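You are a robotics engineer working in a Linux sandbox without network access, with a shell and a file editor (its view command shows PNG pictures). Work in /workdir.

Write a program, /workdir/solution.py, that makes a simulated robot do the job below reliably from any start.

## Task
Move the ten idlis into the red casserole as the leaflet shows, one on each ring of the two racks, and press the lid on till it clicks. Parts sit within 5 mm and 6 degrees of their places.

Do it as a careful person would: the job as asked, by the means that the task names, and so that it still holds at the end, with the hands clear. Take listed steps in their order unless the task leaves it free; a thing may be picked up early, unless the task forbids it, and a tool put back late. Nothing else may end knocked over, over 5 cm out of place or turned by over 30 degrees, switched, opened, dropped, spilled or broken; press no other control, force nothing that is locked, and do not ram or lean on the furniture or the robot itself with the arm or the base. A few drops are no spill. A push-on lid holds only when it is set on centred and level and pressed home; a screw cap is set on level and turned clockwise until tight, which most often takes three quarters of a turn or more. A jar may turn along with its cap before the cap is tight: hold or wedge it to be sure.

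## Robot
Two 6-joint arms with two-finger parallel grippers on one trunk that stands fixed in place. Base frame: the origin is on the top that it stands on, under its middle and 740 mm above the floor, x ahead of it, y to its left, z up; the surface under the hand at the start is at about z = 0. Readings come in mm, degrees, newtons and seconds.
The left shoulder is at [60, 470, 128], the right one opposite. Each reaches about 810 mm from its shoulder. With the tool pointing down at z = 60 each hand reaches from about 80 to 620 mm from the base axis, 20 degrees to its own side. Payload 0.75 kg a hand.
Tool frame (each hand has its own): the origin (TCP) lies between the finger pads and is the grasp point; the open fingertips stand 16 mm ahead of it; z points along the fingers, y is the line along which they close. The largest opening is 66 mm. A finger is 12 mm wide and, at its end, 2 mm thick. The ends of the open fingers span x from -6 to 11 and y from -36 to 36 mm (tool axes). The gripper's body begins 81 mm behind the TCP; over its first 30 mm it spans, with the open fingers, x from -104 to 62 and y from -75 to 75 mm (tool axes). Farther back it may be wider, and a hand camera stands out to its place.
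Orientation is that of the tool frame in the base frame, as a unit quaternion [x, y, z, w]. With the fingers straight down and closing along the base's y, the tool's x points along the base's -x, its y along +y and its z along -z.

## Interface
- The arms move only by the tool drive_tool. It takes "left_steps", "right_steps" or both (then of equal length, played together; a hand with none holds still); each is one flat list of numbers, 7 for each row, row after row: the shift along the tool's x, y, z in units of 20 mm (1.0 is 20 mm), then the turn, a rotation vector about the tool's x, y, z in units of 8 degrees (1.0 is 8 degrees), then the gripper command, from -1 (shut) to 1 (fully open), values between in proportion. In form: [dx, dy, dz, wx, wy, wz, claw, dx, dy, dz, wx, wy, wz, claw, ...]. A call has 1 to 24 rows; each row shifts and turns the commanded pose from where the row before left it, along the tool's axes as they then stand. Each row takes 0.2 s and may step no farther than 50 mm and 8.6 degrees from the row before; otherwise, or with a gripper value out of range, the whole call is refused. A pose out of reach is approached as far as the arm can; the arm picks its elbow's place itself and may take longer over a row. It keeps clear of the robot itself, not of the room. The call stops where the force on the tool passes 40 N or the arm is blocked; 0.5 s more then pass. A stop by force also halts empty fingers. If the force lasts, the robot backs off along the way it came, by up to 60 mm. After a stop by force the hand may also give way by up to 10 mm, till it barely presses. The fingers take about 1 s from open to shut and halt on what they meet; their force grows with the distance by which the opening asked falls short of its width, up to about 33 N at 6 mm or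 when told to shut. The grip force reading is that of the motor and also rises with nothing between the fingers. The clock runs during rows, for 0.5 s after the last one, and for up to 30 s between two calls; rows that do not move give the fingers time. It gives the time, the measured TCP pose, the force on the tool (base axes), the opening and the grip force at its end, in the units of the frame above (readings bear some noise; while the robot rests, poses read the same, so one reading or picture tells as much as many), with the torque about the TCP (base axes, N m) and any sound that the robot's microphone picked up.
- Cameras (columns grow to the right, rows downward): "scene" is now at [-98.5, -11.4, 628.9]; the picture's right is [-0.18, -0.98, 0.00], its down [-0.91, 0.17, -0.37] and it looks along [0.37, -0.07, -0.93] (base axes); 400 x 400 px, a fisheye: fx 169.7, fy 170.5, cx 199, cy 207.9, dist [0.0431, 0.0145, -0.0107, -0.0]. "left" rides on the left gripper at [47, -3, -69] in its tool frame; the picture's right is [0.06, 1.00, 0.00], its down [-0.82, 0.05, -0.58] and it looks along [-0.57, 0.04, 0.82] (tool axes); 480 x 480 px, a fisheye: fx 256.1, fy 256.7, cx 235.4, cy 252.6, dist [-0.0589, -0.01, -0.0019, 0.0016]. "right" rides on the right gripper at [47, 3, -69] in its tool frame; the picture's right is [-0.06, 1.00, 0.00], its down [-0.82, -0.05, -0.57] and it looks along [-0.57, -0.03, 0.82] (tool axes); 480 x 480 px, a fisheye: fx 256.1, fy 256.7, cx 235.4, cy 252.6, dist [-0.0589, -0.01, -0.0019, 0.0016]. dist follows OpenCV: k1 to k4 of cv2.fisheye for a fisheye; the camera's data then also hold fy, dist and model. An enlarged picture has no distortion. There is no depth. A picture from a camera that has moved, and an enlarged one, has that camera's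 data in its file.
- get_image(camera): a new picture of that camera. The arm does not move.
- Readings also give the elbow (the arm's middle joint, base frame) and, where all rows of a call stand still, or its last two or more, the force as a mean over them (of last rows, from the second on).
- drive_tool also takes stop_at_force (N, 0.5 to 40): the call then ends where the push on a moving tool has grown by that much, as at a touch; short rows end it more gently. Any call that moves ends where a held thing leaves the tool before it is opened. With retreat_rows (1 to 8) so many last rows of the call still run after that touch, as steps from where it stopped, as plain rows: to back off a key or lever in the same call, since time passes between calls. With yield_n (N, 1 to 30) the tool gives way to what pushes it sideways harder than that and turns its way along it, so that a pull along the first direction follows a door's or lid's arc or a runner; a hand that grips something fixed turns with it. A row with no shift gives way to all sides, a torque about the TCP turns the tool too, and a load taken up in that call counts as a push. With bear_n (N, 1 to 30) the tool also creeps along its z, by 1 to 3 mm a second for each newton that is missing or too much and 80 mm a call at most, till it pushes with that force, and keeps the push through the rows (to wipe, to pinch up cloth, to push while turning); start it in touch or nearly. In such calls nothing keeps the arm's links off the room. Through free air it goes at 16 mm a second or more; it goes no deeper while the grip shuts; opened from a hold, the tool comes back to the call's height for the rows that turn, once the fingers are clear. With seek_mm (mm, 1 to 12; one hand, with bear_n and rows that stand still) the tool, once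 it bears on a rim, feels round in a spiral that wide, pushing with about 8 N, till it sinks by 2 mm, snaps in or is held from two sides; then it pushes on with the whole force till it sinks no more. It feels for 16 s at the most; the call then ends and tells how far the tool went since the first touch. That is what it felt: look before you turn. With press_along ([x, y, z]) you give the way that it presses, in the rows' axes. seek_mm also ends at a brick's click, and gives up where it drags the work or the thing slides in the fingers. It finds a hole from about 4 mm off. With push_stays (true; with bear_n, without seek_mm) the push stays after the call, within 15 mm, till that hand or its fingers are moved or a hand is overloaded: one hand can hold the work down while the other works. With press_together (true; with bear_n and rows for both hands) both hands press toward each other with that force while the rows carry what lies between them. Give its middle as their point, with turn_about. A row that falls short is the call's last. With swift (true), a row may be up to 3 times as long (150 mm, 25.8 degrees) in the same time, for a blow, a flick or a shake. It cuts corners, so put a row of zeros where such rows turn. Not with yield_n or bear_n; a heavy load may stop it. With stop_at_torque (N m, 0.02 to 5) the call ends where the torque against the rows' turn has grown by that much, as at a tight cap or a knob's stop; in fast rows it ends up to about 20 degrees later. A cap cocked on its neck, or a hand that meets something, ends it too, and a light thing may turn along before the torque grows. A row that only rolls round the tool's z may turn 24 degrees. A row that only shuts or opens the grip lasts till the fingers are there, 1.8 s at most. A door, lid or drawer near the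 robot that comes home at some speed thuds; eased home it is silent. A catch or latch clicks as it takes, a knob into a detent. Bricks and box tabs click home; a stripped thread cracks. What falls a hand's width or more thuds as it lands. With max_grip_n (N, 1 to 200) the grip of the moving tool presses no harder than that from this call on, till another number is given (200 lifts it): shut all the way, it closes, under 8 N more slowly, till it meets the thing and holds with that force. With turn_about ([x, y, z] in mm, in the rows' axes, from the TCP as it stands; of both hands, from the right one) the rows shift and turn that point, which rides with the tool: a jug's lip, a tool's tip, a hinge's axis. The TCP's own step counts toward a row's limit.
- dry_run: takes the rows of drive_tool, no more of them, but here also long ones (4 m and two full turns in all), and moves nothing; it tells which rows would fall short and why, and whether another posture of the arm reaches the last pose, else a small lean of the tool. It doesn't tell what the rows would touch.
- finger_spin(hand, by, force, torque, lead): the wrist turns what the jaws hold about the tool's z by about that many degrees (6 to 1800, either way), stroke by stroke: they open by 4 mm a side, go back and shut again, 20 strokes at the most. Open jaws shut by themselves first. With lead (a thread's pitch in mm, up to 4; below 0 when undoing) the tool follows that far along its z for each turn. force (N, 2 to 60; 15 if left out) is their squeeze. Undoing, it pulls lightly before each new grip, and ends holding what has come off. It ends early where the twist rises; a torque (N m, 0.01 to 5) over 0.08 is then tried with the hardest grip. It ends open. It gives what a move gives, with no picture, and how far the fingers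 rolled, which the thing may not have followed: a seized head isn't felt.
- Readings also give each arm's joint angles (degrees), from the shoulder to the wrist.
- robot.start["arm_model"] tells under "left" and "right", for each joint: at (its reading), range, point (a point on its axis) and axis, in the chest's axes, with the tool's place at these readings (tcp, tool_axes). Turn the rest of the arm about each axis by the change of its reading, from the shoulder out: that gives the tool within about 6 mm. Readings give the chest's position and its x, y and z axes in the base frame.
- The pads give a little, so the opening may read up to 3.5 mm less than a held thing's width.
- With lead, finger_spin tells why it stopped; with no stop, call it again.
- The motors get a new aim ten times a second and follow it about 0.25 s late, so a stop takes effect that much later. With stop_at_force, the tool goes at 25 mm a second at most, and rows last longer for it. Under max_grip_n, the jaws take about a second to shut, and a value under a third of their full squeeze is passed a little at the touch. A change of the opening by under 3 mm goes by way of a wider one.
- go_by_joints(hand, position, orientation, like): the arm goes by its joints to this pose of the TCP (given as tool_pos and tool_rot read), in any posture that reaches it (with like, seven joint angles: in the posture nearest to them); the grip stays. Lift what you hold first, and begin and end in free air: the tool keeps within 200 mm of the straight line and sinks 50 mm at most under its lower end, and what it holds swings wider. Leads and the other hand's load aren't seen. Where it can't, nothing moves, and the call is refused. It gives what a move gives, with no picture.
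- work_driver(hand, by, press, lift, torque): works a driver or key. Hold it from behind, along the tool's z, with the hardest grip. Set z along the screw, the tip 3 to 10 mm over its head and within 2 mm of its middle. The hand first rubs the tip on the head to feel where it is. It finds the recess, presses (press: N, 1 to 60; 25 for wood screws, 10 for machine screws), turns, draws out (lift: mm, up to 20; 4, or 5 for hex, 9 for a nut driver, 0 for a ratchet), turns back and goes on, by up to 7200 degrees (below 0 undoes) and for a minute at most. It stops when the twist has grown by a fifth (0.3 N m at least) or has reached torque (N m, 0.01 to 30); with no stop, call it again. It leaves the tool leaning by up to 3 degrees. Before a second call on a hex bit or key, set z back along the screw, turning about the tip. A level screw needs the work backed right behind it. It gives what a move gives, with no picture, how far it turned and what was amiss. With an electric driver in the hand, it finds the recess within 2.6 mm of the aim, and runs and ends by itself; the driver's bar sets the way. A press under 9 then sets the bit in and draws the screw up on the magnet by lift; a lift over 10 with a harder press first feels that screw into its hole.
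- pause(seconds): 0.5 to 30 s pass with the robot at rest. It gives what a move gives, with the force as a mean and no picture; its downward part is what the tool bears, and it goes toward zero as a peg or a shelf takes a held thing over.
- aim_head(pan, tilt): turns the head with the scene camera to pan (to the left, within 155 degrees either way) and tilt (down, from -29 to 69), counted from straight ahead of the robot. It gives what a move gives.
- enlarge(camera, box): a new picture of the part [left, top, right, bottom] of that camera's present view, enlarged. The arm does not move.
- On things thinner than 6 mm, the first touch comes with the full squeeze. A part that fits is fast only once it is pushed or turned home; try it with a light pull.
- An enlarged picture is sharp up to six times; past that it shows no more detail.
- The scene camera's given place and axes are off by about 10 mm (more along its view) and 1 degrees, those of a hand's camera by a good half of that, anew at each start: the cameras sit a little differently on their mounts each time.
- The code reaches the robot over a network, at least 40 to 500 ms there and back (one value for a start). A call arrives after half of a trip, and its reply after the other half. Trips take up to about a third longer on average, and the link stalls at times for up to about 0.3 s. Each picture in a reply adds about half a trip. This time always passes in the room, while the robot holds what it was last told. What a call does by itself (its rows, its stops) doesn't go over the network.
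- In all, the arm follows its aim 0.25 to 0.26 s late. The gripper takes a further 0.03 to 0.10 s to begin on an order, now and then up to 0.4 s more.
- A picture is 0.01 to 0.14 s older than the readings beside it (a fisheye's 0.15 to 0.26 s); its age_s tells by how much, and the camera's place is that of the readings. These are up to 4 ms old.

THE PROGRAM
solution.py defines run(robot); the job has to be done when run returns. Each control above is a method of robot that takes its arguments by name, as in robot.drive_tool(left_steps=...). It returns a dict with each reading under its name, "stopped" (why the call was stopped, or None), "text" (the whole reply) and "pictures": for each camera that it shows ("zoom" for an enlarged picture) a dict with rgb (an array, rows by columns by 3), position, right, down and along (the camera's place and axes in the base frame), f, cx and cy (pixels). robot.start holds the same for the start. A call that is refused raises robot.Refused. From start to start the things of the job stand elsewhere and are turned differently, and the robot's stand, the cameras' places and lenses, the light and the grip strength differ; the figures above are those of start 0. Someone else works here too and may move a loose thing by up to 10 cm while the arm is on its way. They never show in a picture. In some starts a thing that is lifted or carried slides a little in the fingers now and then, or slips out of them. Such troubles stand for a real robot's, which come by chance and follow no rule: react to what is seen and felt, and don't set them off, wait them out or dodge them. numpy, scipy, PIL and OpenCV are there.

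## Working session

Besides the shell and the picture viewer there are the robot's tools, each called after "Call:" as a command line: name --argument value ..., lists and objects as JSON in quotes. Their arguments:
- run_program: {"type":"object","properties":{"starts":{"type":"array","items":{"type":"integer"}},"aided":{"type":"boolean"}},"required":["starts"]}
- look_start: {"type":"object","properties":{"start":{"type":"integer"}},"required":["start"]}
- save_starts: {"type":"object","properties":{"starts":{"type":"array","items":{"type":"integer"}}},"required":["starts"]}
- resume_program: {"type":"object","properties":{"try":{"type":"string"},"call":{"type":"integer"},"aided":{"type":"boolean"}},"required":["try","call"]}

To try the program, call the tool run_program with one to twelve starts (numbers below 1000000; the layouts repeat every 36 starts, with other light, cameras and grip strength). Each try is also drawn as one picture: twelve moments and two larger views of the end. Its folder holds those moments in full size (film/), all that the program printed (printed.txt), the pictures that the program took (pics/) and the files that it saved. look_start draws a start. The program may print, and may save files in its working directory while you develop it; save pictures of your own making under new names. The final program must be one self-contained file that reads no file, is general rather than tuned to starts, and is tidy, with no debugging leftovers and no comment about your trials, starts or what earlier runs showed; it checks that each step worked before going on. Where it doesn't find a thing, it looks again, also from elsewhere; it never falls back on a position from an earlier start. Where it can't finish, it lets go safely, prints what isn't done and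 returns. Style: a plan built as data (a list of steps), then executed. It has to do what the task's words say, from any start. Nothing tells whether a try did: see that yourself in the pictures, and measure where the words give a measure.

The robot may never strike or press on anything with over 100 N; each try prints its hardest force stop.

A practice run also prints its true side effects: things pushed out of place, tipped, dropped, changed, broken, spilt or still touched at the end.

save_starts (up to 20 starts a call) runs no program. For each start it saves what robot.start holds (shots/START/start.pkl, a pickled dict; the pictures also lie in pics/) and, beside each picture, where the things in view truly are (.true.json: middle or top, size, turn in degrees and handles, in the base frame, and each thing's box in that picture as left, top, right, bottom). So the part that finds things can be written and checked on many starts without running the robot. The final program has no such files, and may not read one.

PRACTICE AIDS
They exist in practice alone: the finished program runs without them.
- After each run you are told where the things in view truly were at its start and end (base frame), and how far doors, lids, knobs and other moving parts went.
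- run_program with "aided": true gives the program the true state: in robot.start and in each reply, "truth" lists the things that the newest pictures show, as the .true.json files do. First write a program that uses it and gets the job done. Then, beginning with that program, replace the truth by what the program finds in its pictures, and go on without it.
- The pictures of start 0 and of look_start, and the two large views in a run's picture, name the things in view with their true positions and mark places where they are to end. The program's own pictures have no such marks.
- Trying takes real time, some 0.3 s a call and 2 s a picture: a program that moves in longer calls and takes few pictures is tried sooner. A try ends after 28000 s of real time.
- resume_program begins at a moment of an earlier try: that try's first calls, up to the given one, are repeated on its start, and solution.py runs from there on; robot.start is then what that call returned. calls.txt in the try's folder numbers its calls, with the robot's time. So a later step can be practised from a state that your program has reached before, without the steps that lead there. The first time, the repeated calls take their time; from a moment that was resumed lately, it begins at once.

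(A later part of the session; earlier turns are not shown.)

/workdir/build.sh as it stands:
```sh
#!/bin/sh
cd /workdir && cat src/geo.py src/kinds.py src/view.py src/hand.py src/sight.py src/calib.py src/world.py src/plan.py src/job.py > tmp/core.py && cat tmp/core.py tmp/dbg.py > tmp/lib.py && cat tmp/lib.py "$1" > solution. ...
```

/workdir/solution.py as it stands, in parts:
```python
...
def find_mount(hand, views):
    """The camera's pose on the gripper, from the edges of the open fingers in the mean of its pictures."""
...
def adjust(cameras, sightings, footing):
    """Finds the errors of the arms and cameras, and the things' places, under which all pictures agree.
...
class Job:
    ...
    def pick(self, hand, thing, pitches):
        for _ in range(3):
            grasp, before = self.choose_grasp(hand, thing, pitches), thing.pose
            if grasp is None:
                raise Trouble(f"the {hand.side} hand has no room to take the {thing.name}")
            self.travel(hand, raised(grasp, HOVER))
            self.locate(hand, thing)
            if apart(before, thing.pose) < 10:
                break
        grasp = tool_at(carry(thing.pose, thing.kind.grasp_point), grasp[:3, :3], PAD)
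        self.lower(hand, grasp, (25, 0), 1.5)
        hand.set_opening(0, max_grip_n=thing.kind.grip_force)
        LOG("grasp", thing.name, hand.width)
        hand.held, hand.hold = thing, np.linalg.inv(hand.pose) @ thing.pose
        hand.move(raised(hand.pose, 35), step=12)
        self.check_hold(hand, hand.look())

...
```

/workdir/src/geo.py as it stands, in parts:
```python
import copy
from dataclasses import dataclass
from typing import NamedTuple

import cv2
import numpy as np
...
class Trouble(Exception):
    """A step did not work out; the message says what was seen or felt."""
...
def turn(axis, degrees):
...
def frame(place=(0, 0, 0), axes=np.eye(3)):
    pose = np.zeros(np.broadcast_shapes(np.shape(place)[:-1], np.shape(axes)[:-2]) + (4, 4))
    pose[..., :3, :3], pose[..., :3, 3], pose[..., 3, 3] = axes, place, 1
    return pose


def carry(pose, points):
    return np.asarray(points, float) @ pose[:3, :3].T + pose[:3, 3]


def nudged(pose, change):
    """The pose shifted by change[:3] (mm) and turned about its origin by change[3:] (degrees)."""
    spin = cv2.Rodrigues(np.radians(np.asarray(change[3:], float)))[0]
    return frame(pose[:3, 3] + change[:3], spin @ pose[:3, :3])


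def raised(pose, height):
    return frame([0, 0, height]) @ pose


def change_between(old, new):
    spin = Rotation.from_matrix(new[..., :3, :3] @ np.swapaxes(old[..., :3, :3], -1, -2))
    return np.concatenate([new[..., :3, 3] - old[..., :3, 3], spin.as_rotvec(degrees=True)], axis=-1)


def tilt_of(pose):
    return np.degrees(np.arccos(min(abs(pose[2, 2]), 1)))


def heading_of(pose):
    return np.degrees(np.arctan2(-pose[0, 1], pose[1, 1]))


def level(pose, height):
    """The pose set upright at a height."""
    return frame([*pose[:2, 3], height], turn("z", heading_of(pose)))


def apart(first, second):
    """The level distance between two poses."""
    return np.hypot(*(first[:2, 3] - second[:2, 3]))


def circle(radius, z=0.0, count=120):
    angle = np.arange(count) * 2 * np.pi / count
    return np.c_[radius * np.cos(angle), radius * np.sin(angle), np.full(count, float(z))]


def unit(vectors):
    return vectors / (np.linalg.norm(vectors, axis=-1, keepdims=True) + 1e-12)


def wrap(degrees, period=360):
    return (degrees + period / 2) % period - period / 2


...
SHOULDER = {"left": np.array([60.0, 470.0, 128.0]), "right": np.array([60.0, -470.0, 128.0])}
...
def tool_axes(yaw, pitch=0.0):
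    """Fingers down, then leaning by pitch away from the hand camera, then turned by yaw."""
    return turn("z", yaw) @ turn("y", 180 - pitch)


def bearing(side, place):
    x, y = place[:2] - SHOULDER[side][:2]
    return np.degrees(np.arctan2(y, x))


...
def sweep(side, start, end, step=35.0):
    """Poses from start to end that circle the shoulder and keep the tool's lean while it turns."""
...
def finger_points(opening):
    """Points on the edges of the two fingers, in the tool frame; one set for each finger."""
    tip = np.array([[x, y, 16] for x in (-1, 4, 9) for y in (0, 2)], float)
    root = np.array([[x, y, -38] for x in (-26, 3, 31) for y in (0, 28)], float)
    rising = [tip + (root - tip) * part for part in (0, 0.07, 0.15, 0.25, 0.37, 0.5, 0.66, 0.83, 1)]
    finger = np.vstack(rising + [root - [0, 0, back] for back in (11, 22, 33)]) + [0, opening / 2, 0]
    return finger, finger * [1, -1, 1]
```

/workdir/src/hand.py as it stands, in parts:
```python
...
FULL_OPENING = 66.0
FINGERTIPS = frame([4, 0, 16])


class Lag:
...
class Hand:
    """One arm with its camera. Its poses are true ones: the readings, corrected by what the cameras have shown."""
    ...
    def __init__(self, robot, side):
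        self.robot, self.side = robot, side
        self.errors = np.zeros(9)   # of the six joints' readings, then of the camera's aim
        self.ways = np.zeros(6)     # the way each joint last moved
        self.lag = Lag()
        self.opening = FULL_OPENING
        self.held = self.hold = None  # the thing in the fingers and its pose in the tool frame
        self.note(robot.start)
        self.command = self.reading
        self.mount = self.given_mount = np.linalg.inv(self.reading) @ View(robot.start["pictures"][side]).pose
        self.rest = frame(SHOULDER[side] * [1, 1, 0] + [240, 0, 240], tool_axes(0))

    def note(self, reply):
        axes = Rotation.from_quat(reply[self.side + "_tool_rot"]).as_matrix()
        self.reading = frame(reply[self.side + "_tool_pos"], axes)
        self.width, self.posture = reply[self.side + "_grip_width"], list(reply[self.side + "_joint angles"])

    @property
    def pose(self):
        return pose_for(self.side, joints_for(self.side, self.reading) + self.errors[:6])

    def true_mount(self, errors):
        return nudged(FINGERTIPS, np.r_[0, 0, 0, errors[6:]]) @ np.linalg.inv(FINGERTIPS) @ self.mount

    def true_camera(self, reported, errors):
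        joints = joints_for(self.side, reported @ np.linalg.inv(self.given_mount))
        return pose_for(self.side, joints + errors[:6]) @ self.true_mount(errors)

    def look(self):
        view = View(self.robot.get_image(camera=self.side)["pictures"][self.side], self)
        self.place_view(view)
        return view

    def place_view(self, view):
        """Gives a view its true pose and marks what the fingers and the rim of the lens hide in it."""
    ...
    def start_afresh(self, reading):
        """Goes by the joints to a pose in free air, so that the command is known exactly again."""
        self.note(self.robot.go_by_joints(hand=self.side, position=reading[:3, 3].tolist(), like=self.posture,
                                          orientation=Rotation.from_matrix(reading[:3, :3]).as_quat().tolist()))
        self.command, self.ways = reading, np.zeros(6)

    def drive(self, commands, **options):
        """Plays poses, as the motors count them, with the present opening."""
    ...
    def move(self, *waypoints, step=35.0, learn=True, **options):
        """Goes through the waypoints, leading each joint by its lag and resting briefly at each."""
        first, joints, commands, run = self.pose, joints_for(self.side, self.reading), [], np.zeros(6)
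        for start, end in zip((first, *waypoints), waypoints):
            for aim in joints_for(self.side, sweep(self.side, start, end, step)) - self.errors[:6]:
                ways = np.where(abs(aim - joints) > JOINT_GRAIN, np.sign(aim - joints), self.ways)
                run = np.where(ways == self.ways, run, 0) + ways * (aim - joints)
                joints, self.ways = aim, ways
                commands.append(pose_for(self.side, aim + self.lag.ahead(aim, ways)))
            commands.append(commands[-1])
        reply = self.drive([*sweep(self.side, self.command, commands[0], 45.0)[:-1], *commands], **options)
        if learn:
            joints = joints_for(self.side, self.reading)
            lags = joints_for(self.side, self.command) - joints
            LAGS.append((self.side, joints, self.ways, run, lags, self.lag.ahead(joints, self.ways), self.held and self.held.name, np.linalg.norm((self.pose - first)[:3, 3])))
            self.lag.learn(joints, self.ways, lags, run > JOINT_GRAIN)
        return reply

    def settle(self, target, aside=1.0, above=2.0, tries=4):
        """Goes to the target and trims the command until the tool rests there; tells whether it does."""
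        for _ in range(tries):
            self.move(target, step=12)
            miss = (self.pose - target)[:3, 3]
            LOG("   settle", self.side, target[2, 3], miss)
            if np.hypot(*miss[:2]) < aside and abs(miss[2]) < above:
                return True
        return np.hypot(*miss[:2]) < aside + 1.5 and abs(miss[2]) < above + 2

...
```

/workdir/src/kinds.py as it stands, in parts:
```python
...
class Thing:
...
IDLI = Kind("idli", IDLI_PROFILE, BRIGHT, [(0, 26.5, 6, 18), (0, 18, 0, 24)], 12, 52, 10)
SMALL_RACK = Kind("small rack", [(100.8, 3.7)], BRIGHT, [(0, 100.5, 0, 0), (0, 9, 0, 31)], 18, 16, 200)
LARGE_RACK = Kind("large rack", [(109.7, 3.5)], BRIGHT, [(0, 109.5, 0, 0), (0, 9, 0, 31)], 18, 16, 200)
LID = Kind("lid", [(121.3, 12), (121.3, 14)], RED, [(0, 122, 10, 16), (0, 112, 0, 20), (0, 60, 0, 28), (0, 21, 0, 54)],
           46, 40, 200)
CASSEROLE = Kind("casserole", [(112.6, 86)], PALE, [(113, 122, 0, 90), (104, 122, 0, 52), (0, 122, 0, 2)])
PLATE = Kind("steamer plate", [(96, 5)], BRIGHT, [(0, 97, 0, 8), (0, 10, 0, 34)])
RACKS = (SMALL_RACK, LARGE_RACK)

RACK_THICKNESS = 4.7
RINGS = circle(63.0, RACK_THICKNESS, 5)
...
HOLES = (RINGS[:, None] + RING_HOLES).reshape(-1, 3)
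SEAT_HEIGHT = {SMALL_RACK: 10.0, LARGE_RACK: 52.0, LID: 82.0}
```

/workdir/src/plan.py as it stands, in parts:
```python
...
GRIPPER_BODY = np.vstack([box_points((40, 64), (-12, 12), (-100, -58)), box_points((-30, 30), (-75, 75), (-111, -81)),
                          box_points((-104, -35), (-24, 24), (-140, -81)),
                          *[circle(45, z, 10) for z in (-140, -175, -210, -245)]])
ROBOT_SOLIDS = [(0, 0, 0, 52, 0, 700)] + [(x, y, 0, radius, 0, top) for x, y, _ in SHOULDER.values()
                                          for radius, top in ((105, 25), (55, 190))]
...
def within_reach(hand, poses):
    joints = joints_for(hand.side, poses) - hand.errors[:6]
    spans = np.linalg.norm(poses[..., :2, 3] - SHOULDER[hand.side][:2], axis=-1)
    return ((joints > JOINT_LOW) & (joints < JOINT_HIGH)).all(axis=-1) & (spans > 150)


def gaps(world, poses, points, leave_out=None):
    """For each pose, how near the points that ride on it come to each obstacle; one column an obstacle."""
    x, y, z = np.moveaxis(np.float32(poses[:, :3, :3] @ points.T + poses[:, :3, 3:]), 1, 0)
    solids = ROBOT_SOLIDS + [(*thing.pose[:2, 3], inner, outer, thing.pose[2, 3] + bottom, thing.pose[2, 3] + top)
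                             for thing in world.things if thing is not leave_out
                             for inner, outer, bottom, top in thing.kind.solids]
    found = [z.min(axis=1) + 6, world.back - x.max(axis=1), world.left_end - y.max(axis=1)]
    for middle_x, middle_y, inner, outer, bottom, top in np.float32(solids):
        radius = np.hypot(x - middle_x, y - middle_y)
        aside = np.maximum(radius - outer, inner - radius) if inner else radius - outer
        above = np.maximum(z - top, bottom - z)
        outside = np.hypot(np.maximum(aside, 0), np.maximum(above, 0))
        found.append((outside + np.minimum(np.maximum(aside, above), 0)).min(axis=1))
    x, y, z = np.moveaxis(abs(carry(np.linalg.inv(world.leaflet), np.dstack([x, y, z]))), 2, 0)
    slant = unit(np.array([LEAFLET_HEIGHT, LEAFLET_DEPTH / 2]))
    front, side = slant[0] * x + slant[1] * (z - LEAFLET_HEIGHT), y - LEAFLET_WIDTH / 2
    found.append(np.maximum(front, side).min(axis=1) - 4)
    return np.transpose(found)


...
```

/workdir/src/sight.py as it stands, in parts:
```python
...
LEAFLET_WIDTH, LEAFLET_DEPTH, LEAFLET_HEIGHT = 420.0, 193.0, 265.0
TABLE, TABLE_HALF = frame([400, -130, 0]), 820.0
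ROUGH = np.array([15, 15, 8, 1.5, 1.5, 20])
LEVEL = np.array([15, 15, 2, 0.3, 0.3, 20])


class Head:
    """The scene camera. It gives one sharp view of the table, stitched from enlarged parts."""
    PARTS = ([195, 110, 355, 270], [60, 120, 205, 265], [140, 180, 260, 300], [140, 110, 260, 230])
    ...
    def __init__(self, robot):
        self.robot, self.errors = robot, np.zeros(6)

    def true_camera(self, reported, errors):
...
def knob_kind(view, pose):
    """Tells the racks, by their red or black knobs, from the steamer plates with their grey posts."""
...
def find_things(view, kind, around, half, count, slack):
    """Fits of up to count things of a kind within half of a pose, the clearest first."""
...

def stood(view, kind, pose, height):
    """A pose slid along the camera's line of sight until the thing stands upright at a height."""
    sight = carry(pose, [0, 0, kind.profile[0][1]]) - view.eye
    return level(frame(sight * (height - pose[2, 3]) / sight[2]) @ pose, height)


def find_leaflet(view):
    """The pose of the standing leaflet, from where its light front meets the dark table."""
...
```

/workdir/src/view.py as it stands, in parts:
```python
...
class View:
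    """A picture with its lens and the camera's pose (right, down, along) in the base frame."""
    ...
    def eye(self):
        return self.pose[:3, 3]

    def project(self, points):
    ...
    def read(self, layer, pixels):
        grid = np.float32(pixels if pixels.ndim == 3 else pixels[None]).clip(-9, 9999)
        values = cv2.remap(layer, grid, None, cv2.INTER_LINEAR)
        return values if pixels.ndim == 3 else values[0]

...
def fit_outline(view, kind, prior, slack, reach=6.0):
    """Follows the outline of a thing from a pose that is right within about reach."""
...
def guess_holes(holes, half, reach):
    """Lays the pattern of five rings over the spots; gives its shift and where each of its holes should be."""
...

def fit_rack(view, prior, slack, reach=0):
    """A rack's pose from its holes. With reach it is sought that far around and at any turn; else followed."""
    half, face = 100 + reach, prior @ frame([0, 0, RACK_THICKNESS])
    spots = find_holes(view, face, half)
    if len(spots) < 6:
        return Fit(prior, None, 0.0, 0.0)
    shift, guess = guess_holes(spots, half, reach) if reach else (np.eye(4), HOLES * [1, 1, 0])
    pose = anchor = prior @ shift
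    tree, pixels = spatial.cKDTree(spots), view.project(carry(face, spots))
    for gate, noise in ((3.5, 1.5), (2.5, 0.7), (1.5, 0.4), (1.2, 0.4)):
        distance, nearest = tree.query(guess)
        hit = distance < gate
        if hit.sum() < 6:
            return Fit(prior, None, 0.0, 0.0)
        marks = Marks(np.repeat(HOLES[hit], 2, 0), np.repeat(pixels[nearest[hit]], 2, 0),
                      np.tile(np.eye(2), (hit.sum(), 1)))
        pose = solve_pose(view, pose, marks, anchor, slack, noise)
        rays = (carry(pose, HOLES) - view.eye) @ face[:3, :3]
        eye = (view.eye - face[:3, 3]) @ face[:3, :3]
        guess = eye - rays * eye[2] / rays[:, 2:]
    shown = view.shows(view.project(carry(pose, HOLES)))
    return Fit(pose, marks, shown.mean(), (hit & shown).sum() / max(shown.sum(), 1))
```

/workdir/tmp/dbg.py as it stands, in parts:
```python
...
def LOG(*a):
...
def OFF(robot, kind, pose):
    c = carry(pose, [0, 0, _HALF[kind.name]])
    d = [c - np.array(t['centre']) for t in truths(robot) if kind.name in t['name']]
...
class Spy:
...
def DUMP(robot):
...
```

View /workdir/tmp/a.png

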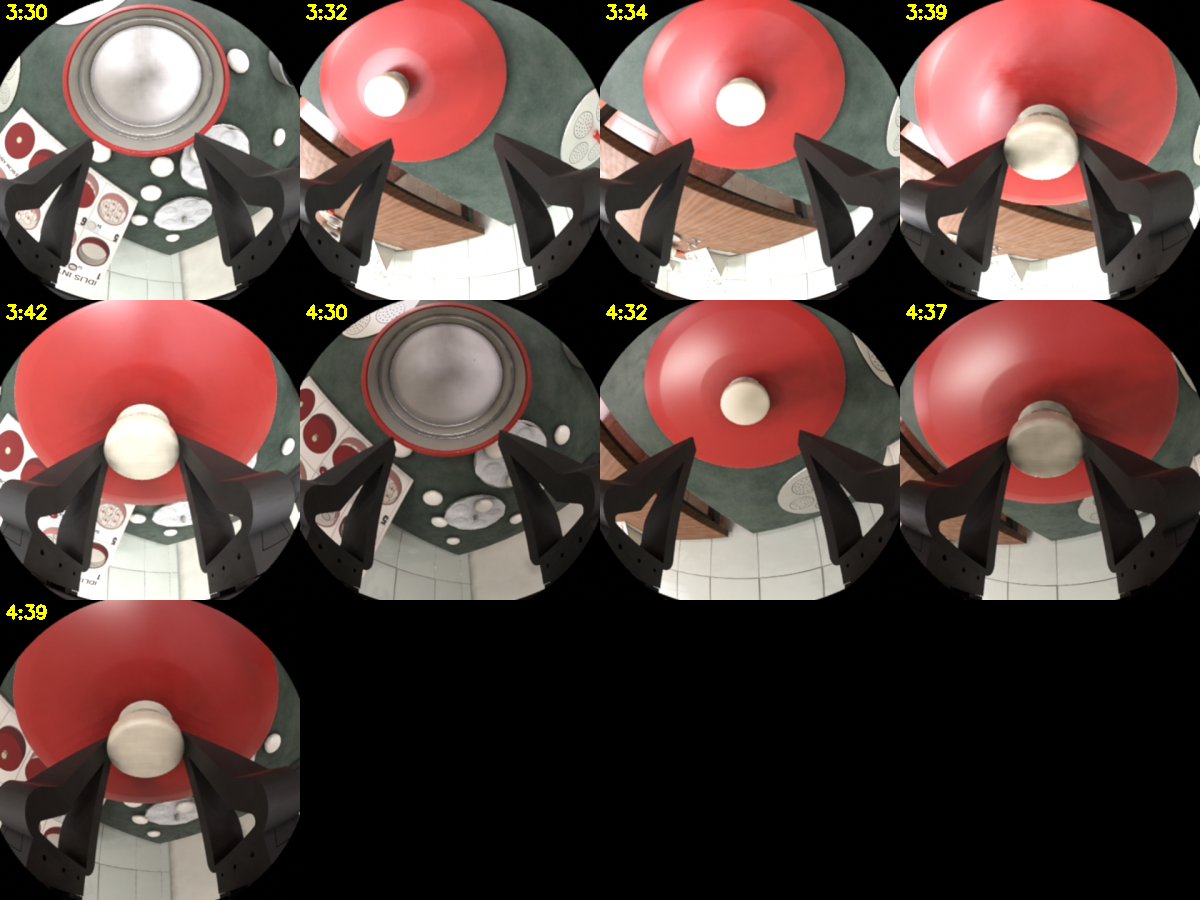

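```bash
cd /workdir && mkdir -p old && cp -r src old/src_017 && python - <<'E'
import re
def sub(path, old, new):
    s=open(path).read(); assert s.count(old)==1,(path,old,s.count(old)); open(path,'w').write(s.replace(old,new))

sub('src/geo.py','''import copy
from dataclasses import dataclass
from typing import NamedTuple
''','''import copy
from collections import Counter
from dataclasses import dataclass
from typing import Callable, NamedTuple
''')
sub('src/kinds.py','[(0, 97, 0, 8), (0, 10, 0, 34)]','[(0, 97, 0, 9.5), (0, 10, 0, 34)]')
sub('src/kinds.py','''RACKS = (SMALL_RACK, LARGE_RACK)
''','''RACKS = (SMALL_RACK, LARGE_RACK)
COUNTS = {CASSEROLE: 1, LID: 1, SMALL_RACK: 1, LARGE_RACK: 1, PLATE: 2, IDLI: 10}
''')
sub('src/view.py','''def fit_rack(view, prior, slack, reach=0):''','''def shift_holes(tree):
    """Slides the pattern a little to where most of its holes have a spot; gives the same as guess_holes."""
    shifts = np.mgrid[-7:7.1:1.0, -7:7.1:1.0, 0:1].reshape(3, -1).T
    guesses = HOLES * [1, 1, 0] + shifts[:, None]
    best = np.exp(-tree.query(guesses, distance_upper_bound=3)[0]**2 / 2).sum(axis=1).argmax()
    return frame(shifts[best]), guesses[best]


def fit_rack(view, prior, slack, reach=0):''')
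sub('src/view.py','''    shift, guess = guess_holes(spots, half, reach) if reach else (np.eye(4), HOLES * [1, 1, 0])
    pose = anchor = prior @ shift
    tree, pixels = spatial.cKDTree(spots), view.project(carry(face, spots))
''','''    tree, pixels = spatial.cKDTree(spots), view.project(carry(face, spots))
    shift, guess = guess_holes(spots, half, reach) if reach else shift_holes(tree)
    pose = anchor = prior @ shift
''')
s=open('src/view.py').read()
s+='''

def bare_rings(fit):
    """The numbers of the rings whose holes a rack's fit has found."""
    points = fit.marks.points[::2] if fit.marks else np.zeros((0, 3))
    return [number for number, ring in enumerate(RINGS) if (np.linalg.norm(points - ring, axis=1) < 30).sum() >= 14]


def follow(view, kind, prior, slack):
    """The pose of a thing that should be within a few mm of the prior, or None if the picture shows otherwise."""
    if kind in RACKS:
        fit = fit_rack(view, prior, slack)
        LOG("   follow", kind.name, round(fit.shown * fit.matched * 150), bare_rings(fit), change_between(prior, fit.pose))
        return fit.pose if bare_rings(fit) else None
    fit = fit_outline(view, kind, prior, slack)
    LOG("   follow", kind.name, round(fit.shown, 2), round(fit.matched, 2), change_between(prior, fit.pose))
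    return fit.pose if fit.matched > 0.6 else None
'''
open('src/view.py','w').write(s)

# ---- hand
sub('src/hand.py','''FINGERTIPS = frame([4, 0, 16])
''','''FINGERTIPS = frame([4, 0, 16])
GUARD_FORCE = 18.0  # a descent ends where it meets this much
''')
sub('src/hand.py','''        self.note(robot.start)
        self.command = self.reading
''','''        self.sounds = []
        self.note(robot.start)
        self.command, self.in_step = self.reading, False  # in step: the command is known exactly
''')
sub('src/hand.py','''list(reply[self.side + "_joint angles"])
''','''list(reply[self.side + "_joint angles"])
        if reply.get("heard"):
            self.sounds.append(str(reply["heard"]))
''')
sub('src/hand.py','''    def true_mount(self, errors):''','''    def grips(self, kind):
        return -8 < self.width - kind.grasp_width < 5

    def true_mount(self, errors):''')
sub('src/hand.py','''        self.command, self.ways = reading, np.zeros(6)''','''        self.command, self.ways, self.in_step = reading, np.zeros(6), True''')
sub('src/hand.py','''                self.command = self.reading
                raise''','''                self.command, self.in_step = self.reading, False
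                raise''')
sub('src/hand.py','''        if learn:
''','''        if learn and self.in_step:
''')
s=open('src/hand.py').read()
s=s[:s.index('    def settle(')]+'''    def settle(self, target, aside):
        """Comes down to the target, ready to stop at a touch, and trims the command until the tool rests there."""
        guard = {"stop_at_force": GUARD_FORCE}
        for _ in range(4):
            self.move(target, step=12, **guard)
            guard, miss = {}, (self.pose - target)[:3, 3]
            LOG("   settle", self.side, target[2, 3], miss)
            if np.hypot(*miss[:2]) < aside and abs(miss[2]) < 1.5 * aside:
                return
        if np.hypot(*miss[:2]) > aside + 1.5 or abs(miss[2]) > 1.5 * aside + 2:
            raise Trouble(f"the {self.side} hand does not come to rest at its place")

    def lower(self, target, stages):
        """Settles at each (height, tolerance) above the target. The last step may touch, so it is not trimmed."""
        for height, aside in stages:
            self.settle(raised(target, height), aside)
        self.move(target, step=4, learn=False, stop_at_force=GUARD_FORCE)
        LOG("   final", self.side, target[2, 3], (self.pose - target)[:3, 3])
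        if (self.pose - target)[2, 3] > 5:
            raise Trouble(f"the {self.side} hand does not get down to its place")

    def press(self, force):
        self.in_step = False
        self.drive([self.command] * 12, bear_n=force)

    def set_opening(self, opening, **options):
        self.opening = opening
        self.drive([self.command] * 2, **options)
'''
open('src/hand.py','w').write(s)

# ---- sight
sub('src/sight.py','''LEVEL = np.array([15, 15, 2, 0.3, 0.3, 20])
''','''LEVEL = np.array([15, 15, 2, 0.3, 0.3, 20])
UPRIGHT = np.array([15, 15, 8, 0.3, 0.3, 20])
SEATED = np.array([4, 4, 2, 0.4, 0.4, 3])
ASKEW = np.array([15, 15, 15, 10, 10, 20])
''')
sub('src/sight.py','''        self.robot, self.errors = robot, np.zeros(6)
''','''        self.robot, self.errors, self.whole = robot, np.zeros(6), None

    def aim(self):
        self.robot.aim_head(pan=0, tilt=55)
        self.whole = View(self.robot.get_image(camera="scene")["pictures"]["scene"])
''')
sub('src/sight.py','''    def look(self):
        focal''','''    def look_at(self, pose):
        x, y = self.whole.project(pose[:3, 3]).round().astype(int).tolist()
        return View(self.robot.enlarge(camera="scene", box=[x - 70, y - 70, x + 70, y + 70])["pictures"]["zoom"], self)

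    def look(self):
        focal''')
sub('src/sight.py','''def stood(view''','''def seek_rack(view, kind, around):
    """The pose of a rack that may lie askew and raised near a place on the table, or None."""
    guesses = [nudged(level(around, height), np.r_[0, 0, 0, lean])
               for height in (10, 35, 60, 85) for lean in (np.zeros(3), *circle(18, count=6))]
    fit = max((fit_rack(view, guess, ASKEW, reach=70) for guess in guesses), key=lambda fit: fit.shown * fit.matched)
    for _ in range(2):
        fit = fit_rack(view, fit.pose, ASKEW)
    return fit.pose if len(bare_rings(fit)) > 1 and knob_kind(view, fit.pose) is kind else None


def stood(view''')
E
cat > src/world.py <<'E'


# ---------------------------------------------------------------- what is where

ON_RING = 3.5  # how far from a ring's middle an idli may be seen and still count as on it


class World:
    """The robot and all that it knows of the things on the table. A thing in a hand is not among them."""

    def __init__(self, robot):
        self.head = Head(robot)
        self.hands = [Hand(robot, side) for side in SHOULDER]
        self.things, self.leaflet = [], None
        self.low, self.high = np.array([130.0, -500.0]), np.array([700.0, 520.0])  # the table, as far as it is known
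        self.casserole_in_head = None  # where the head camera last saw it
        self.calibrated = False

    def every(self, *kinds):
        return [thing for thing in self.things if thing.kind in kinds]

    def the(self, kind):
        if not self.every(kind):
            raise Trouble(f"the {kind.name} is not to be seen")
        return self.every(kind)[0]

    def inside(self, thing):
        """Whether a thing lies in or on the casserole."""
        return thing.kind is not CASSEROLE and any(apart(thing.pose, pot.pose) < 113 for pot in self.every(CASSEROLE))

    def outside(self, *kinds):
        return [thing for thing in self.every(*kinds) if not self.inside(thing)]

    def racks_inside(self):
        return sorted(filter(self.inside, self.every(*RACKS)), key=lambda rack: rack.pose[2, 3])

    def seat(self, kind):
        return level(self.the(CASSEROLE).pose, self.the(CASSEROLE).pose[2, 3] + SEAT_HEIGHT[kind])

    def load_of(self, rack):
        """The idlis that lie on a rack, on its rings or not."""
        return [idli for idli in self.every(IDLI)
                if apart(idli.pose, rack.pose) < 100 and -5 < (idli.pose - rack.pose)[2, 3] < 36]

    def off_ring(self, idli, rack):
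        x, y, z = (carry(rack.pose, RINGS) - idli.pose[:3, 3]).T
        return max(np.hypot(x, y).min(), abs(z).min() - 2)

    # ---- what the plan's steps are to bring about

    def is_calibrated(self):
        return self.calibrated

    def is_seated(self, kind):
        return any(apart(thing.pose, self.seat(kind)) < 6 and abs(thing.pose - self.seat(kind))[2, 3] < 6
                   and tilt_of(thing.pose) < 3 for thing in filter(self.inside, self.every(kind)))

    def bears(self, kind, count):
        return sum(self.off_ring(idli, rack) < ON_RING
                   for rack in self.every(kind) for idli in self.load_of(rack)) >= count

    def has_clicked(self):
        return any("snap" in sound or "click" in sound for hand in self.hands for sound in hand.sounds)

    # ---- taking in pictures

    def footing(self, thing):
        """The height at which a thing is likely to rest, and how far that is in doubt."""
        if thing.kind is IDLI and self.inside(thing) and self.racks_inside():
            return self.racks_inside()[-1].pose[2, 3] + RACK_THICKNESS, 0.4
        gap = min([apart(thing.pose, plate.pose) for plate in self.every(PLATE)], default=np.inf)
        if thing.kind is not IDLI or gap > 125:
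            return 0.0, 0.4
        return (5.0, 1.0) if gap < 85 else (2.0, 3.0)

    def rested(self, view, thing):
        """A pose from a hand's view, drawn toward the thing's footing unless it clearly rests at another height."""
        height, doubt = self.footing(thing)
        off = thing.pose[2, 3] - height
        return stood(view, thing.kind, thing.pose, height + off * (1 if abs(off) > 5 or doubt > 2 else 0.4))

    def relocate(self, thing, pose):
        """Notes a thing's new pose; whatever lies in or on it goes along."""
        load = self.load_of(thing) if thing.kind in RACKS else []
        if thing.kind is CASSEROLE:
            load = list(filter(self.inside, self.things))
        change = pose @ np.linalg.inv(thing.pose)
        for moved in (thing, *load):
            moved.pose = change @ moved.pose

    def is_mirage(self, thing):
        """Whether what looks like an idli is a knob, a rack's ring or a picture on the leaflet."""
        if thing.kind is not IDLI:
            return False
        x, y, _ = carry(np.linalg.inv(self.leaflet), thing.pose[:3, 3]) if self.leaflet is not None else (0, np.inf, 0)
        return (x > -LEAFLET_DEPTH / 2 and abs(y) < LEAFLET_WIDTH / 2
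                or any(apart(thing.pose, other.pose) < other.kind.radius for other in self.outside(LID, *RACKS)))

    def survey(self, view):
        """Takes the things outside the casserole from the head's view. Those that it cannot see are remembered."""
        leaflet = find_leaflet(view)
        self.leaflet = self.leaflet if leaflet is None else leaflet
        for kind, total in COUNTS.items():
            known = self.outside(kind)
            held = [hand for hand in self.hands if hand.held and hand.held.kind is kind]
            count = max(total - len(held) - len(self.every(kind)) + len(known), 0)
            fits = find_things(view, kind, TABLE, TABLE_HALF, count + 2, LEVEL if self.calibrated else ROUGH)
            found = [Thing(kind, stood(view, kind, fit.pose, self.footing(Thing(kind, fit.pose))[0])) for fit in fits]
            found = [thing for thing in found if not self.inside(thing) and not self.is_mirage(thing)]
            if kind is CASSEROLE and found:
                self.casserole_in_head = found[0].pose
                for thing in known:
                    self.relocate(thing, found[0].pose)
            unseen = [old for old in known if all(apart(old.pose, thing.pose) > kind.radius for thing in found)]
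            self.things = [thing for thing in self.things if thing not in known] + (found + unseen)[:count]
        places = [thing.pose[:2, 3] for thing in self.things]
        self.low[1], self.high = np.min([self.low, *places], axis=0)[1], np.max([self.high, *places], axis=0)
        LOG("survey", dict(Counter(thing.name for thing in self.things)), len(found), len(unseen))

    def take_in(self, view, kind, around, half):
        """Notes the things of a kind that a hand's view shows near a place, and gives them."""
        seen = []
        for fit in find_things(view, kind, around, half, min(COUNTS[kind], 6), UPRIGHT):
            thing = Thing(kind, fit.pose)
            thing.pose = self.rested(view, thing)
            LOG("   saw", kind.name, round(fit.shown, 2), round(fit.matched, 2), fit.pose[:3, 3], OFF(self.head.robot, kind, thing.pose))
            if kind is IDLI and (self.is_mirage(thing) or self.inside(thing) != self.inside(Thing(kind, around))
                                 or fit.shown < 0.8 and apart(thing.pose, around) > 30):
                continue
            known = [old for old in self.every(kind) if old not in seen
                     and (COUNTS[kind] == 1 or np.linalg.norm((old.pose - thing.pose)[:3, 3]) < kind.radius + 4)]
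            if known:
                self.relocate(known[0], thing.pose)
            else:
                self.things.append(thing)
            seen.append(known[0] if known else thing)
        return seen

    def locate(self, view, thing):
        """Corrects a thing's pose by a hand's view of its place. If it is not there, it is forgotten."""
        if thing.kind in RACKS:
            fit = fit_rack(view, thing.pose, ASKEW, reach=30)
            pose = fit.pose if len(bare_rings(fit)) > 2 else seek_rack(view, thing.kind, thing.pose)
            LOG("   rack", round(fit.shown * fit.matched * 150), bare_rings(fit), fit.pose[:3, 3], tilt_of(fit.pose), OFF(self.head.robot, thing.kind, fit.pose))
            if pose is not None:
                return self.relocate(thing, pose)
        elif thing in self.take_in(view, thing.kind, thing.pose, 110):
            return
        if thing.kind is not CASSEROLE:
            self.things.remove(thing)
        raise Trouble(f"the {thing.name} is not where it was")

    def look_into(self, view):
        """Notes the casserole's place, and the lid or else the top rack and its idlis, from a view from above."""
        if not self.outside(LID) and self.take_in(view, LID, self.seat(LID), 110):
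            return
        self.things = [thing for thing in self.things if thing.kind is not LID or not self.inside(thing)]
        self.locate(view, self.the(CASSEROLE))
        for kind in RACKS:
            pose = None if self.every(kind) else seek_rack(view, kind, self.the(CASSEROLE).pose)
            if pose is not None:
                self.things.append(Thing(kind, pose))
        for rack in self.racks_inside()[-1:]:
            if self.is_seated(rack.kind):
                self.look_over_rack(view, rack)

    def look_over_rack(self, view, rack):
        fits = [fit_rack(view, rack.pose, SEATED, reach) for reach in (0, 6)]
        fit = max(fits, key=lambda fit: fit.matched)
        if bare_rings(fit):
            self.relocate(rack, fit.pose)
        covered = np.delete(carry(rack.pose, RINGS), bare_rings(fit), axis=0)
        seen = self.take_in(view, IDLI, raised(rack.pose, RACK_THICKNESS), 90)
        for idli in self.load_of(rack):
            hidden = (np.linalg.norm(covered - idli.pose[:3, 3], axis=1) < 10).any()
            if idli not in seen and (not hidden or any(apart(idli.pose, other.pose) < 45 for other in seen)):
                self.things.remove(idli)
        if not bare_rings(fit) and len(seen) == len(RINGS):
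            places = carry(np.linalg.inv(rack.pose), [idli.pose[:3, 3] for idli in seen])
            middle = np.clip(places.mean(axis=0), -2, 2) * [1, 1, 0]
            yaw = np.angle((unit(places[:, :2] - middle[:2]) @ [1, 1j])**5 @ np.ones(len(seen)), deg=True) / 5
            LOG("   pentagon", middle, yaw)
            rack.pose = rack.pose @ frame(middle, turn("z", yaw))
        LOG("tier", rack.name, round(fit.shown * fit.matched * 150), bare_rings(fit), len(seen), np.array([self.off_ring(idli, rack) for idli in self.load_of(rack)]))

    def casserole_moved(self):
        """Whether the head camera shows the casserole at another place than it last did."""
        before, view = self.casserole_in_head, self.head.look_at(raised(self.casserole_in_head, 60))
        fit = fit_outline(view, CASSEROLE, before, SEATED * [1, 1, 0.2, 0.2, 0.2, 1], reach=4)
        LOG("   glance", round(fit.matched, 2), apart(fit.pose, before))
        if fit.matched > 0.35 and apart(fit.pose, before) < 3:
            return False
        return any(apart(stood(view, CASSEROLE, fit.pose, 0), before) > 6
                   for fit in find_things(view, CASSEROLE, before, 130, 1, LEVEL))

    # ---- calibration

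    def sightings(self, view, things, doubt, turned):
        """The marks of those things that are near a camera, each sought within doubt of its place."""
        found, by_hand = [], view.camera is not self.head
        for thing in things:
            if by_hand and apart(thing.pose, view.pose) > (200 if doubt > 30 else 330):
                continue
            if by_hand and thing.kind in RACKS:
                fit = fit_rack(view, thing.pose, ROUGH * [2, 2, 2, 4, 4, 1], reach=doubt)
                if fit.shown * fit.matched > 0.4:
                    if thing not in turned:
                        turned.add(thing)
                        thing.pose = frame(thing.pose[:3, 3], turn("z", heading_of(fit.pose)))
                    fifths = round((heading_of(fit.pose) - heading_of(thing.pose)) / 72)
                    found.append((view, thing, fit.marks._replace(points=fit.marks.points @ turn("z", 72 * fifths).T)))
            else:
                found += [(view, thing, fit.marks)
                          for fit in find_things(view, thing.kind, thing.pose, doubt, 1, ROUGH * [1, 1, 2, 2, 2, 1])]
        return found

    def calibrate(self, overview, views):
        """Works out how the arms' readings and the cameras are off, from views of things that have not moved."""
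        before = [copy.copy(thing) for thing in self.things]
        self.things = []
        self.survey(overview)
        steady = [thing for thing in self.every(IDLI, CASSEROLE, LID, *RACKS)
                  if any(old.kind is thing.kind and apart(old.pose, thing.pose) < 4 for old in before)]
        for hand in self.hands:
            own = [view for view in views if view.camera is hand]
            if len(own) < 3:
                raise Trouble(f"the {hand.side} hand has too few things to look at")
            hand.mount = find_mount(hand, own)
        turned = set()
        for doubt in (48, 20, 10):
            for view in views:
                view.camera.place_view(view)
            sightings = [seen for view in (*views, overview) for seen in self.sightings(view, steady, doubt, turned)]
            adjust([self.head, *self.hands], sightings, self.footing)
        for hand in self.hands:
            misses = [np.median(abs(marks.misses(view, thing.pose)))
                      for view, thing, marks in sightings if view.camera is hand]
            LOG("calib", hand.side, len(steady), len(misses), np.median(misses), np.max(misses), hand.errors)
            if len(misses) < 4 or np.median(misses) > 1.0:
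                raise Trouble(f"the {hand.side} camera's pictures do not agree")
        overview.pose = self.head.true_camera(overview.reported, self.head.errors)
        self.things, self.calibrated = [], True
        self.survey(overview)
E
python - <<'E'
s=open('/workdir/src/plan.py').read()
a=s.index('def gaps(')
s=s[:a]+'''def gaps(world, poses, points, leave_out=None, within=60):
    """For each pose, how near the points that ride on it come to each obstacle; one column an obstacle."""
    x, y, z = np.moveaxis(np.float32(poses[:, :3, :3] @ points.T + poses[:, :3, 3:]), 1, 0)
    solids = ROBOT_SOLIDS + [(*thing.pose[:2, 3], inner, outer, thing.pose[2, 3] + bottom, thing.pose[2, 3] + top)
                             for thing in world.things if thing is not leave_out
                             for inner, outer, bottom, top in thing.kind.solids]
    found = [z.min(axis=1) + 6, world.high[0] + 62 - x.max(axis=1), world.high[1] + 110 - y.max(axis=1)]
    west, east, south, north, lowest = x.min(), x.max(), y.min(), y.max(), z.min()
    for middle_x, middle_y, inner, outer, bottom, top in np.float32(solids):
        if max(west - middle_x, middle_x - east, south - middle_y, middle_y - north, lowest - top + outer) > outer + within:
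            continue
        radius = np.hypot(x - middle_x, y - middle_y)
        aside = np.maximum(radius - outer, inner - radius) if inner else radius - outer
        above = np.maximum(z - top, bottom - z)
        outside = np.hypot(np.maximum(aside, 0), np.maximum(above, 0))
        found.append((outside + np.minimum(np.maximum(aside, above), 0)).min(axis=1))
    if world.leaflet is not None:
        x, y, z = np.moveaxis(abs(carry(np.linalg.inv(world.leaflet), np.dstack([x, y, z]))), 2, 0)
        slant = unit(np.array([LEAFLET_HEIGHT, LEAFLET_DEPTH / 2]))
        front, side = slant[0] * x + slant[1] * (z - LEAFLET_HEIGHT), y - LEAFLET_WIDTH / 2
        found.append(np.maximum(front, side).min(axis=1) - 4)
    return np.transpose(found)


def hand_points(opening):
    return np.vstack([GRIPPER_BODY, *finger_points(opening)])


def best_pose(world, hand, poses, costs, heights=(0,), leave_out=None, least_gap=1.5):
    """The cheapest and roomiest of the tool poses that the open hand can take at all these heights above it."""
    poses, costs = poses.reshape(-1, 4, 4), np.broadcast_to(costs, poses.shape[:-2]).ravel()
    stack = np.array([raised(poses, height) for height in heights])
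    reached = within_reach(hand, stack).all(axis=0)
    if not reached.any():
        return None
    room = gaps(world, stack[:, reached].reshape(-1, 4, 4), hand_points(FULL_OPENING), leave_out)
    room = room.reshape(len(heights), reached.sum(), -1).min(axis=0)
    costs = costs[reached] + 3 * np.exp((least_gap - room.clip(0)) / 4).sum(axis=1)
    costs[room.min(axis=1) < least_gap] = np.inf
    return poses[reached][costs.argmin()] if np.isfinite(costs.min()) else None


def passes_over(world, poses, points):
    """Whether the points stay above anything that someone may have slid into their way."""
    x, y, z = np.moveaxis(poses[:, :3, :3] @ points.T + poses[:, :3, 3:], 1, 0)
    return z.min() > 60 and all((z[np.hypot(x - pot.pose[0, 3], y - pot.pose[1, 3]) < 235] > 105).all()
                                for pot in world.every(CASSEROLE))


def route(world, hand, target):
    """Waypoints of the lowest clear way for the hand and its load: up, and across to the target or above it."""
    start, points = hand.pose, hand_points(hand.width)
    if hand.held:
        points = np.vstack([points, carry(hand.hold, hand.held.kind.hull)])
    for margin, wary in ((20, apart(start, target) > 30), (20, False), (10, False), (4, False)):
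        for height in range(40, 260, 15):
            up, over = (raised(pose, max(height - pose[2, 3], 0)) for pose in (start, target))
            middle = sweep(hand.side, up, over, 10.0)
            middle = middle[len(middle) // 2]
            inward = np.r_[unit(SHOULDER[hand.side][:2] - middle[:2, 3]), 0]
            detours = [70 * inward, 140 * inward, 210 * inward, [50, 0, 0], [100, 0, 0]]
            for via in ([], *([frame(detour) @ middle] for detour in detours)):
                corners = [up, *via, over]
                path = np.concatenate([[up], *(sweep(hand.side, a, b, 20.0) for a, b in zip(corners, corners[1:]))])
                if wary and not passes_over(world, path, points):
                    break
                if not within_reach(hand, path[1:]).all():
                    continue
                clear = gaps(world, path, points).min(axis=1)
                near_ends = [clear[i] - 1 + 0.2 * np.linalg.norm(path[:, :3, 3] - path[i, :3, 3], axis=1) for i in (0, -1)]
                if (clear >= np.clip(np.min(near_ends, axis=0), 3, margin)).all():
                    return corners if height > start[2, 3] else corners[1:]
    raise Trouble(f"the {hand.side} hand finds no clear way")
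'''
open('/workdir/src/plan.py','w').write(s)
E
cat > src/job.py <<'E'


# ---------------------------------------------------------------- the work

PAD = np.array([4.0, 0.0, 8.0])  # where a thing's grasp point lies in the tool frame
HOVER = 60.0
YAWS = np.arange(-165.0, 166.0, 15.0)
STEEP, ANY_PITCH = (15, 20, 10), (15, 24, 6, 32, 39, 45)
PITCHES = {SMALL_RACK: (10, 17, 24, 30), LARGE_RACK: (10, 17, 24, 30), LID: (10, 5, 17, 24, 30)}
KNOB_TOP = np.array([0.0, 0.0, 54.0])

# For each kind: the height above its place at which it arrives, then the (height, tolerance) of each halt below that.
DESCENTS = {IDLI: (100, [(27, 1.5), (6, 1.0)]),
            SMALL_RACK: (125, [(86, 2.0), (48, 1.0), (28, 1.2), (8, 1.2)]),
            LARGE_RACK: (85, [(44, 1.0), (26, 1.2), (8, 1.2)]),
            LID: (65, [(15, 1.0)])}


def tool_at(point, axes, point_in_tool):
    return frame(point - axes @ point_in_tool, axes)


class Job:
    def __init__(self, robot):
        self.robot, self.world = robot, World(robot)
        self.left, self.right = self.world.hands
        self.setbacks = []  # the places at which taking hold has failed

    # ---- getting about

    def park(self, hand):
        if apart(hand.pose, hand.rest) > 40 or hand.pose[2, 3] < hand.rest[2, 3] - 40:
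            hand.move(*route(self.world, hand, hand.rest))
        if not hand.in_step:
            hand.start_afresh(hand.rest)

    def travel(self, hand, target):
        """Goes to a pose with the other hand out of the way, and makes sure of the casserole before coming down."""
        self.park(self.left if hand is self.right else self.right)
        waypoints = route(self.world, hand, target)
        hand.move(*waypoints)
        near = any(apart(target, pot.pose) < 320 for pot in self.world.every(CASSEROLE))
        if near and (hand.held or target[2, 3] < 150) and self.world.casserole_moved():
            raise Trouble("the casserole has been moved")
        if waypoints[-1][2, 3] > target[2, 3]:
            hand.move(target)

    def vantage(self, hand, pose, distance, turned=0.0, least_gap=15):
        """A tool pose from which the hand camera looks down on a place, or None."""
        yaw, pitch = np.meshgrid(np.arange(-150.0, 151, 15), np.arange(0.0, 46, 9))
        poses = tool_at(pose[:3, 3], tool_axes(bearing(hand.side, pose[:3, 3]) + yaw, pitch), [15, 0, distance])
        return best_pose(self.world, hand, poses, abs(yaw - turned) / 60 + pitch / 20, least_gap=least_gap)

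    def view_of(self, pose, distance):
        """A hand's view of a place, or None if neither hand gets there."""
        for hand in (self.right, self.left):
            vantage = self.vantage(hand, pose, distance)
            if vantage is not None:
                self.travel(hand, vantage)
                return hand.look()
        return None

    # ---- getting to know the table and the robot's own errors

    def overview(self):
        for hand in self.world.hands:
            self.park(hand)
        return self.world.head.look()

    def prepare(self):
        world = self.world
        for hand in world.hands:
            hand.errors = np.zeros_like(hand.errors)
            hand.start_afresh(hand.rest)
        world.head.errors, world.things = np.zeros_like(world.head.errors), []
        world.head.aim()
        world.survey(world.head.look())
        idlis = [thing for thing in world.every(IDLI) if self.vantage(self.left, thing.pose, 150, 0, 35) is not None]
        spread = sorted(idlis, key=lambda thing: apart(thing.pose, self.left.rest))[:1]
        while len(spread) < min(4, len(idlis)):
            spread.append(max(idlis, key=lambda thing: min(apart(thing.pose, other.pose) for other in spread)))
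        looks = [(self.left, thing, 150, turned) for thing, turned in zip(spread, (0, 60, 0, -60))]
        looks += [(self.left, thing, 110, -90) for thing in spread[:1]]
        looks += [(self.right, thing, distance, turned) for kind, distance, turned in (
            (LID, 200, 0), (LARGE_RACK, 150, 0), (SMALL_RACK, 130, -75), (SMALL_RACK, 170, 60), (CASSEROLE, 230, 0))
            for thing in world.every(kind)]
        views = []
        for hand, thing, distance, turned in looks:
            vantage = self.vantage(hand, thing.pose, distance, turned, 35)
            if vantage is not None:
                self.travel(hand, vantage)
                views.append(hand.look())
        world.calibrate(self.overview(), views)

    def inspect(self):
        view = self.view_of(self.find(CASSEROLE).pose, 195)
        if view is None:
            raise Trouble("the casserole is out of reach")
        self.world.look_into(view)

    def search(self):
        """Looks over the table from one place after another, and yields before and after each look."""
        world = self.world
        yield
        world.survey(self.overview())
        yield
        for hand in world.hands:
            aside = self.vantage(hand, frame([260, 0.3 * SHOULDER[hand.side][1], 0]), 230)
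            if aside is not None:
                self.travel(hand, aside)
                world.survey(world.head.look())
                yield
        places = [frame(pot.pose[:3, 3] + 170 * turn("z", way)[:, 0])
                  for pot in world.every(CASSEROLE) for way in (0, -55, 55, -110, 110, 180)]
        places += [frame([x, y, 0]) for y in np.linspace(world.high[1], world.low[1], 7)
                   for x in np.linspace(world.low[0], world.high[0], 3)]
        for place in places:
            view = self.view_of(place, 190)
            for kind, total in COUNTS.items():
                if view and (kind is IDLI or len(world.every(kind)) < total):
                    world.take_in(view, kind, place, 180)
            yield

    def find(self, kind):
        for _ in self.search():
            if self.world.every(kind):
                break
        return self.world.the(kind)

    # ---- taking hold

    def setbacks_at(self, thing):
        return sum(apart(thing.pose, place) < 25 for place in self.setbacks)

    def choose_grasp(self, hand, thing, pitches, like=None):
        """The best tool pose for taking a thing, or None. After a setback there, another turn is preferred."""
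        yaw, pitch, lift = np.meshgrid(YAWS, pitches, (0, 2.5, 5) if thing.kind is IDLI else (0,))
        axes = tool_axes(bearing(hand.side, thing.pose[:3, 3]) + yaw, pitch)
        if tilt_of(thing.pose) > 4:
            axes = thing.pose[:3, :3] @ turn("z", -heading_of(thing.pose)) @ axes
        poses = tool_at(carry(thing.pose, thing.kind.grasp_point) + lift[..., None] * [0, 0, 1], axes, PAD)
        costs = abs(yaw - (0, 70, -70)[self.setbacks_at(thing) % 3]) / 200 + abs(pitch - pitches[0]) / 20 + lift / 4
        if like is not None:
            costs = costs + 1.5 * (abs(axes - like[:3, :3]).max(axis=(-1, -2)) > 0.06)
        return best_pose(self.world, hand, poses, costs, (0, 20, 40, HOVER), leave_out=thing)

    def reach_for(self, hand, thing, pitches):
        """Brings the open hand just above a thing, following it if it is moved, and gives the pose for the grasp."""
        grasp = self.choose_grasp(hand, thing, pitches)
        for _ in range(4):
            if grasp is None:
                raise Trouble(f"the {hand.side} hand has no room to take the {thing.name}")
            self.travel(hand, raised(grasp, HOVER))
            self.world.locate(hand.look(), thing)
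            aimed, grasp = grasp, self.choose_grasp(hand, thing, pitches, like=grasp)
            if grasp is not None and (abs(change_between(aimed, grasp)) < [12, 12, 12, 4, 4, 4]).all():
                hand.settle(raised(grasp, 26), 2.5)
                pose = follow(hand.look(), thing.kind, thing.pose, SEATED * [1, 1, 0.5, 1, 1, 1])
                if pose is not None and apart(pose, thing.pose) < 4:
                    shift = frame((pose - thing.pose)[:3, 3])
                    thing.pose = shift @ thing.pose
                    return shift @ grasp
        raise Trouble(f"the {thing.name} does not stay where it is seen")

    def pick(self, hand, thing, pitches):
        try:
            hand.lower(self.reach_for(hand, thing, pitches), [(7, 1.5)])
            hand.set_opening(0, max_grip_n=thing.kind.grip_force)
            LOG("grasp", thing.name, hand.side, hand.width, tilt_of(hand.pose))
            if not hand.grips(thing.kind):
                hand.set_opening(FULL_OPENING)
                raise Trouble(f"the {hand.side} hand does not get hold of the {thing.name}")
        except Trouble:
            self.setbacks.append(thing.pose)
            raise
        self.world.things.remove(thing)
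        hand.held, hand.hold = thing, np.linalg.inv(hand.pose) @ thing.pose
        hand.move(raised(hand.pose, 35), step=12)
        self.check_hold(hand)

    def check_hold(self, hand):
        """Measures how the thing lies in the fingers; gives the view that it used."""
        view, kind = hand.look(), hand.held.kind
        if not hand.grips(kind):
            raise Trouble(f"the {kind.name} has slipped out of the {hand.side} hand")
        slack = np.array([5, 5, 5, 5, 5, 5] if kind in RACKS else [5, 5, 5, 2, 2, 2])
        pose = follow(view, kind, view.tool @ hand.hold, slack)
        if pose is not None:
            hand.hold = np.linalg.inv(view.tool) @ pose
        LOG("hold", hand.width, carry(hand.hold, kind.grasp_point), OFF(self.robot, kind, view.tool @ hand.hold))
        return view

    # ---- setting down

    def choose_release(self, hand, place, hover):
        """The best tool pose that sets the held thing upright on a place, or None."""
        kind, lean = hand.held.kind, tilt_of(hand.hold)
        if kind is IDLI:
            yaw, pitch = np.meshgrid(np.arange(0.0, 360, 6), np.unique([lean, *np.minimum(lean, (32, 20, 12))]))
            axes = tool_axes(yaw, pitch)
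        else:
            yaw, pitch = np.arange(0.0, 360, 72 if kind in RACKS else 6), lean
            axes = turn("z", yaw) @ hand.hold[:3, :3].T
        headings = np.degrees(np.arctan2(-axes[..., 0, 1], axes[..., 1, 1]))
        costs = abs(wrap(headings - bearing(hand.side, place[:3, 3]))) / 200 + (lean - pitch) / 8
        poses = tool_at(carry(place, kind.grasp_point), axes, carry(hand.hold, kind.grasp_point))
        return best_pose(self.world, hand, poses, costs, (0, 20, 40, hover))

    def let_go(self, hand, height):
        """Opens the fingers and draws them straight up; gives the thing that they held."""
        thing, release = hand.held, hand.pose
        thing.pose, hand.held = release @ hand.hold, None
        self.world.things.append(thing)
        hand.set_opening(FULL_OPENING)
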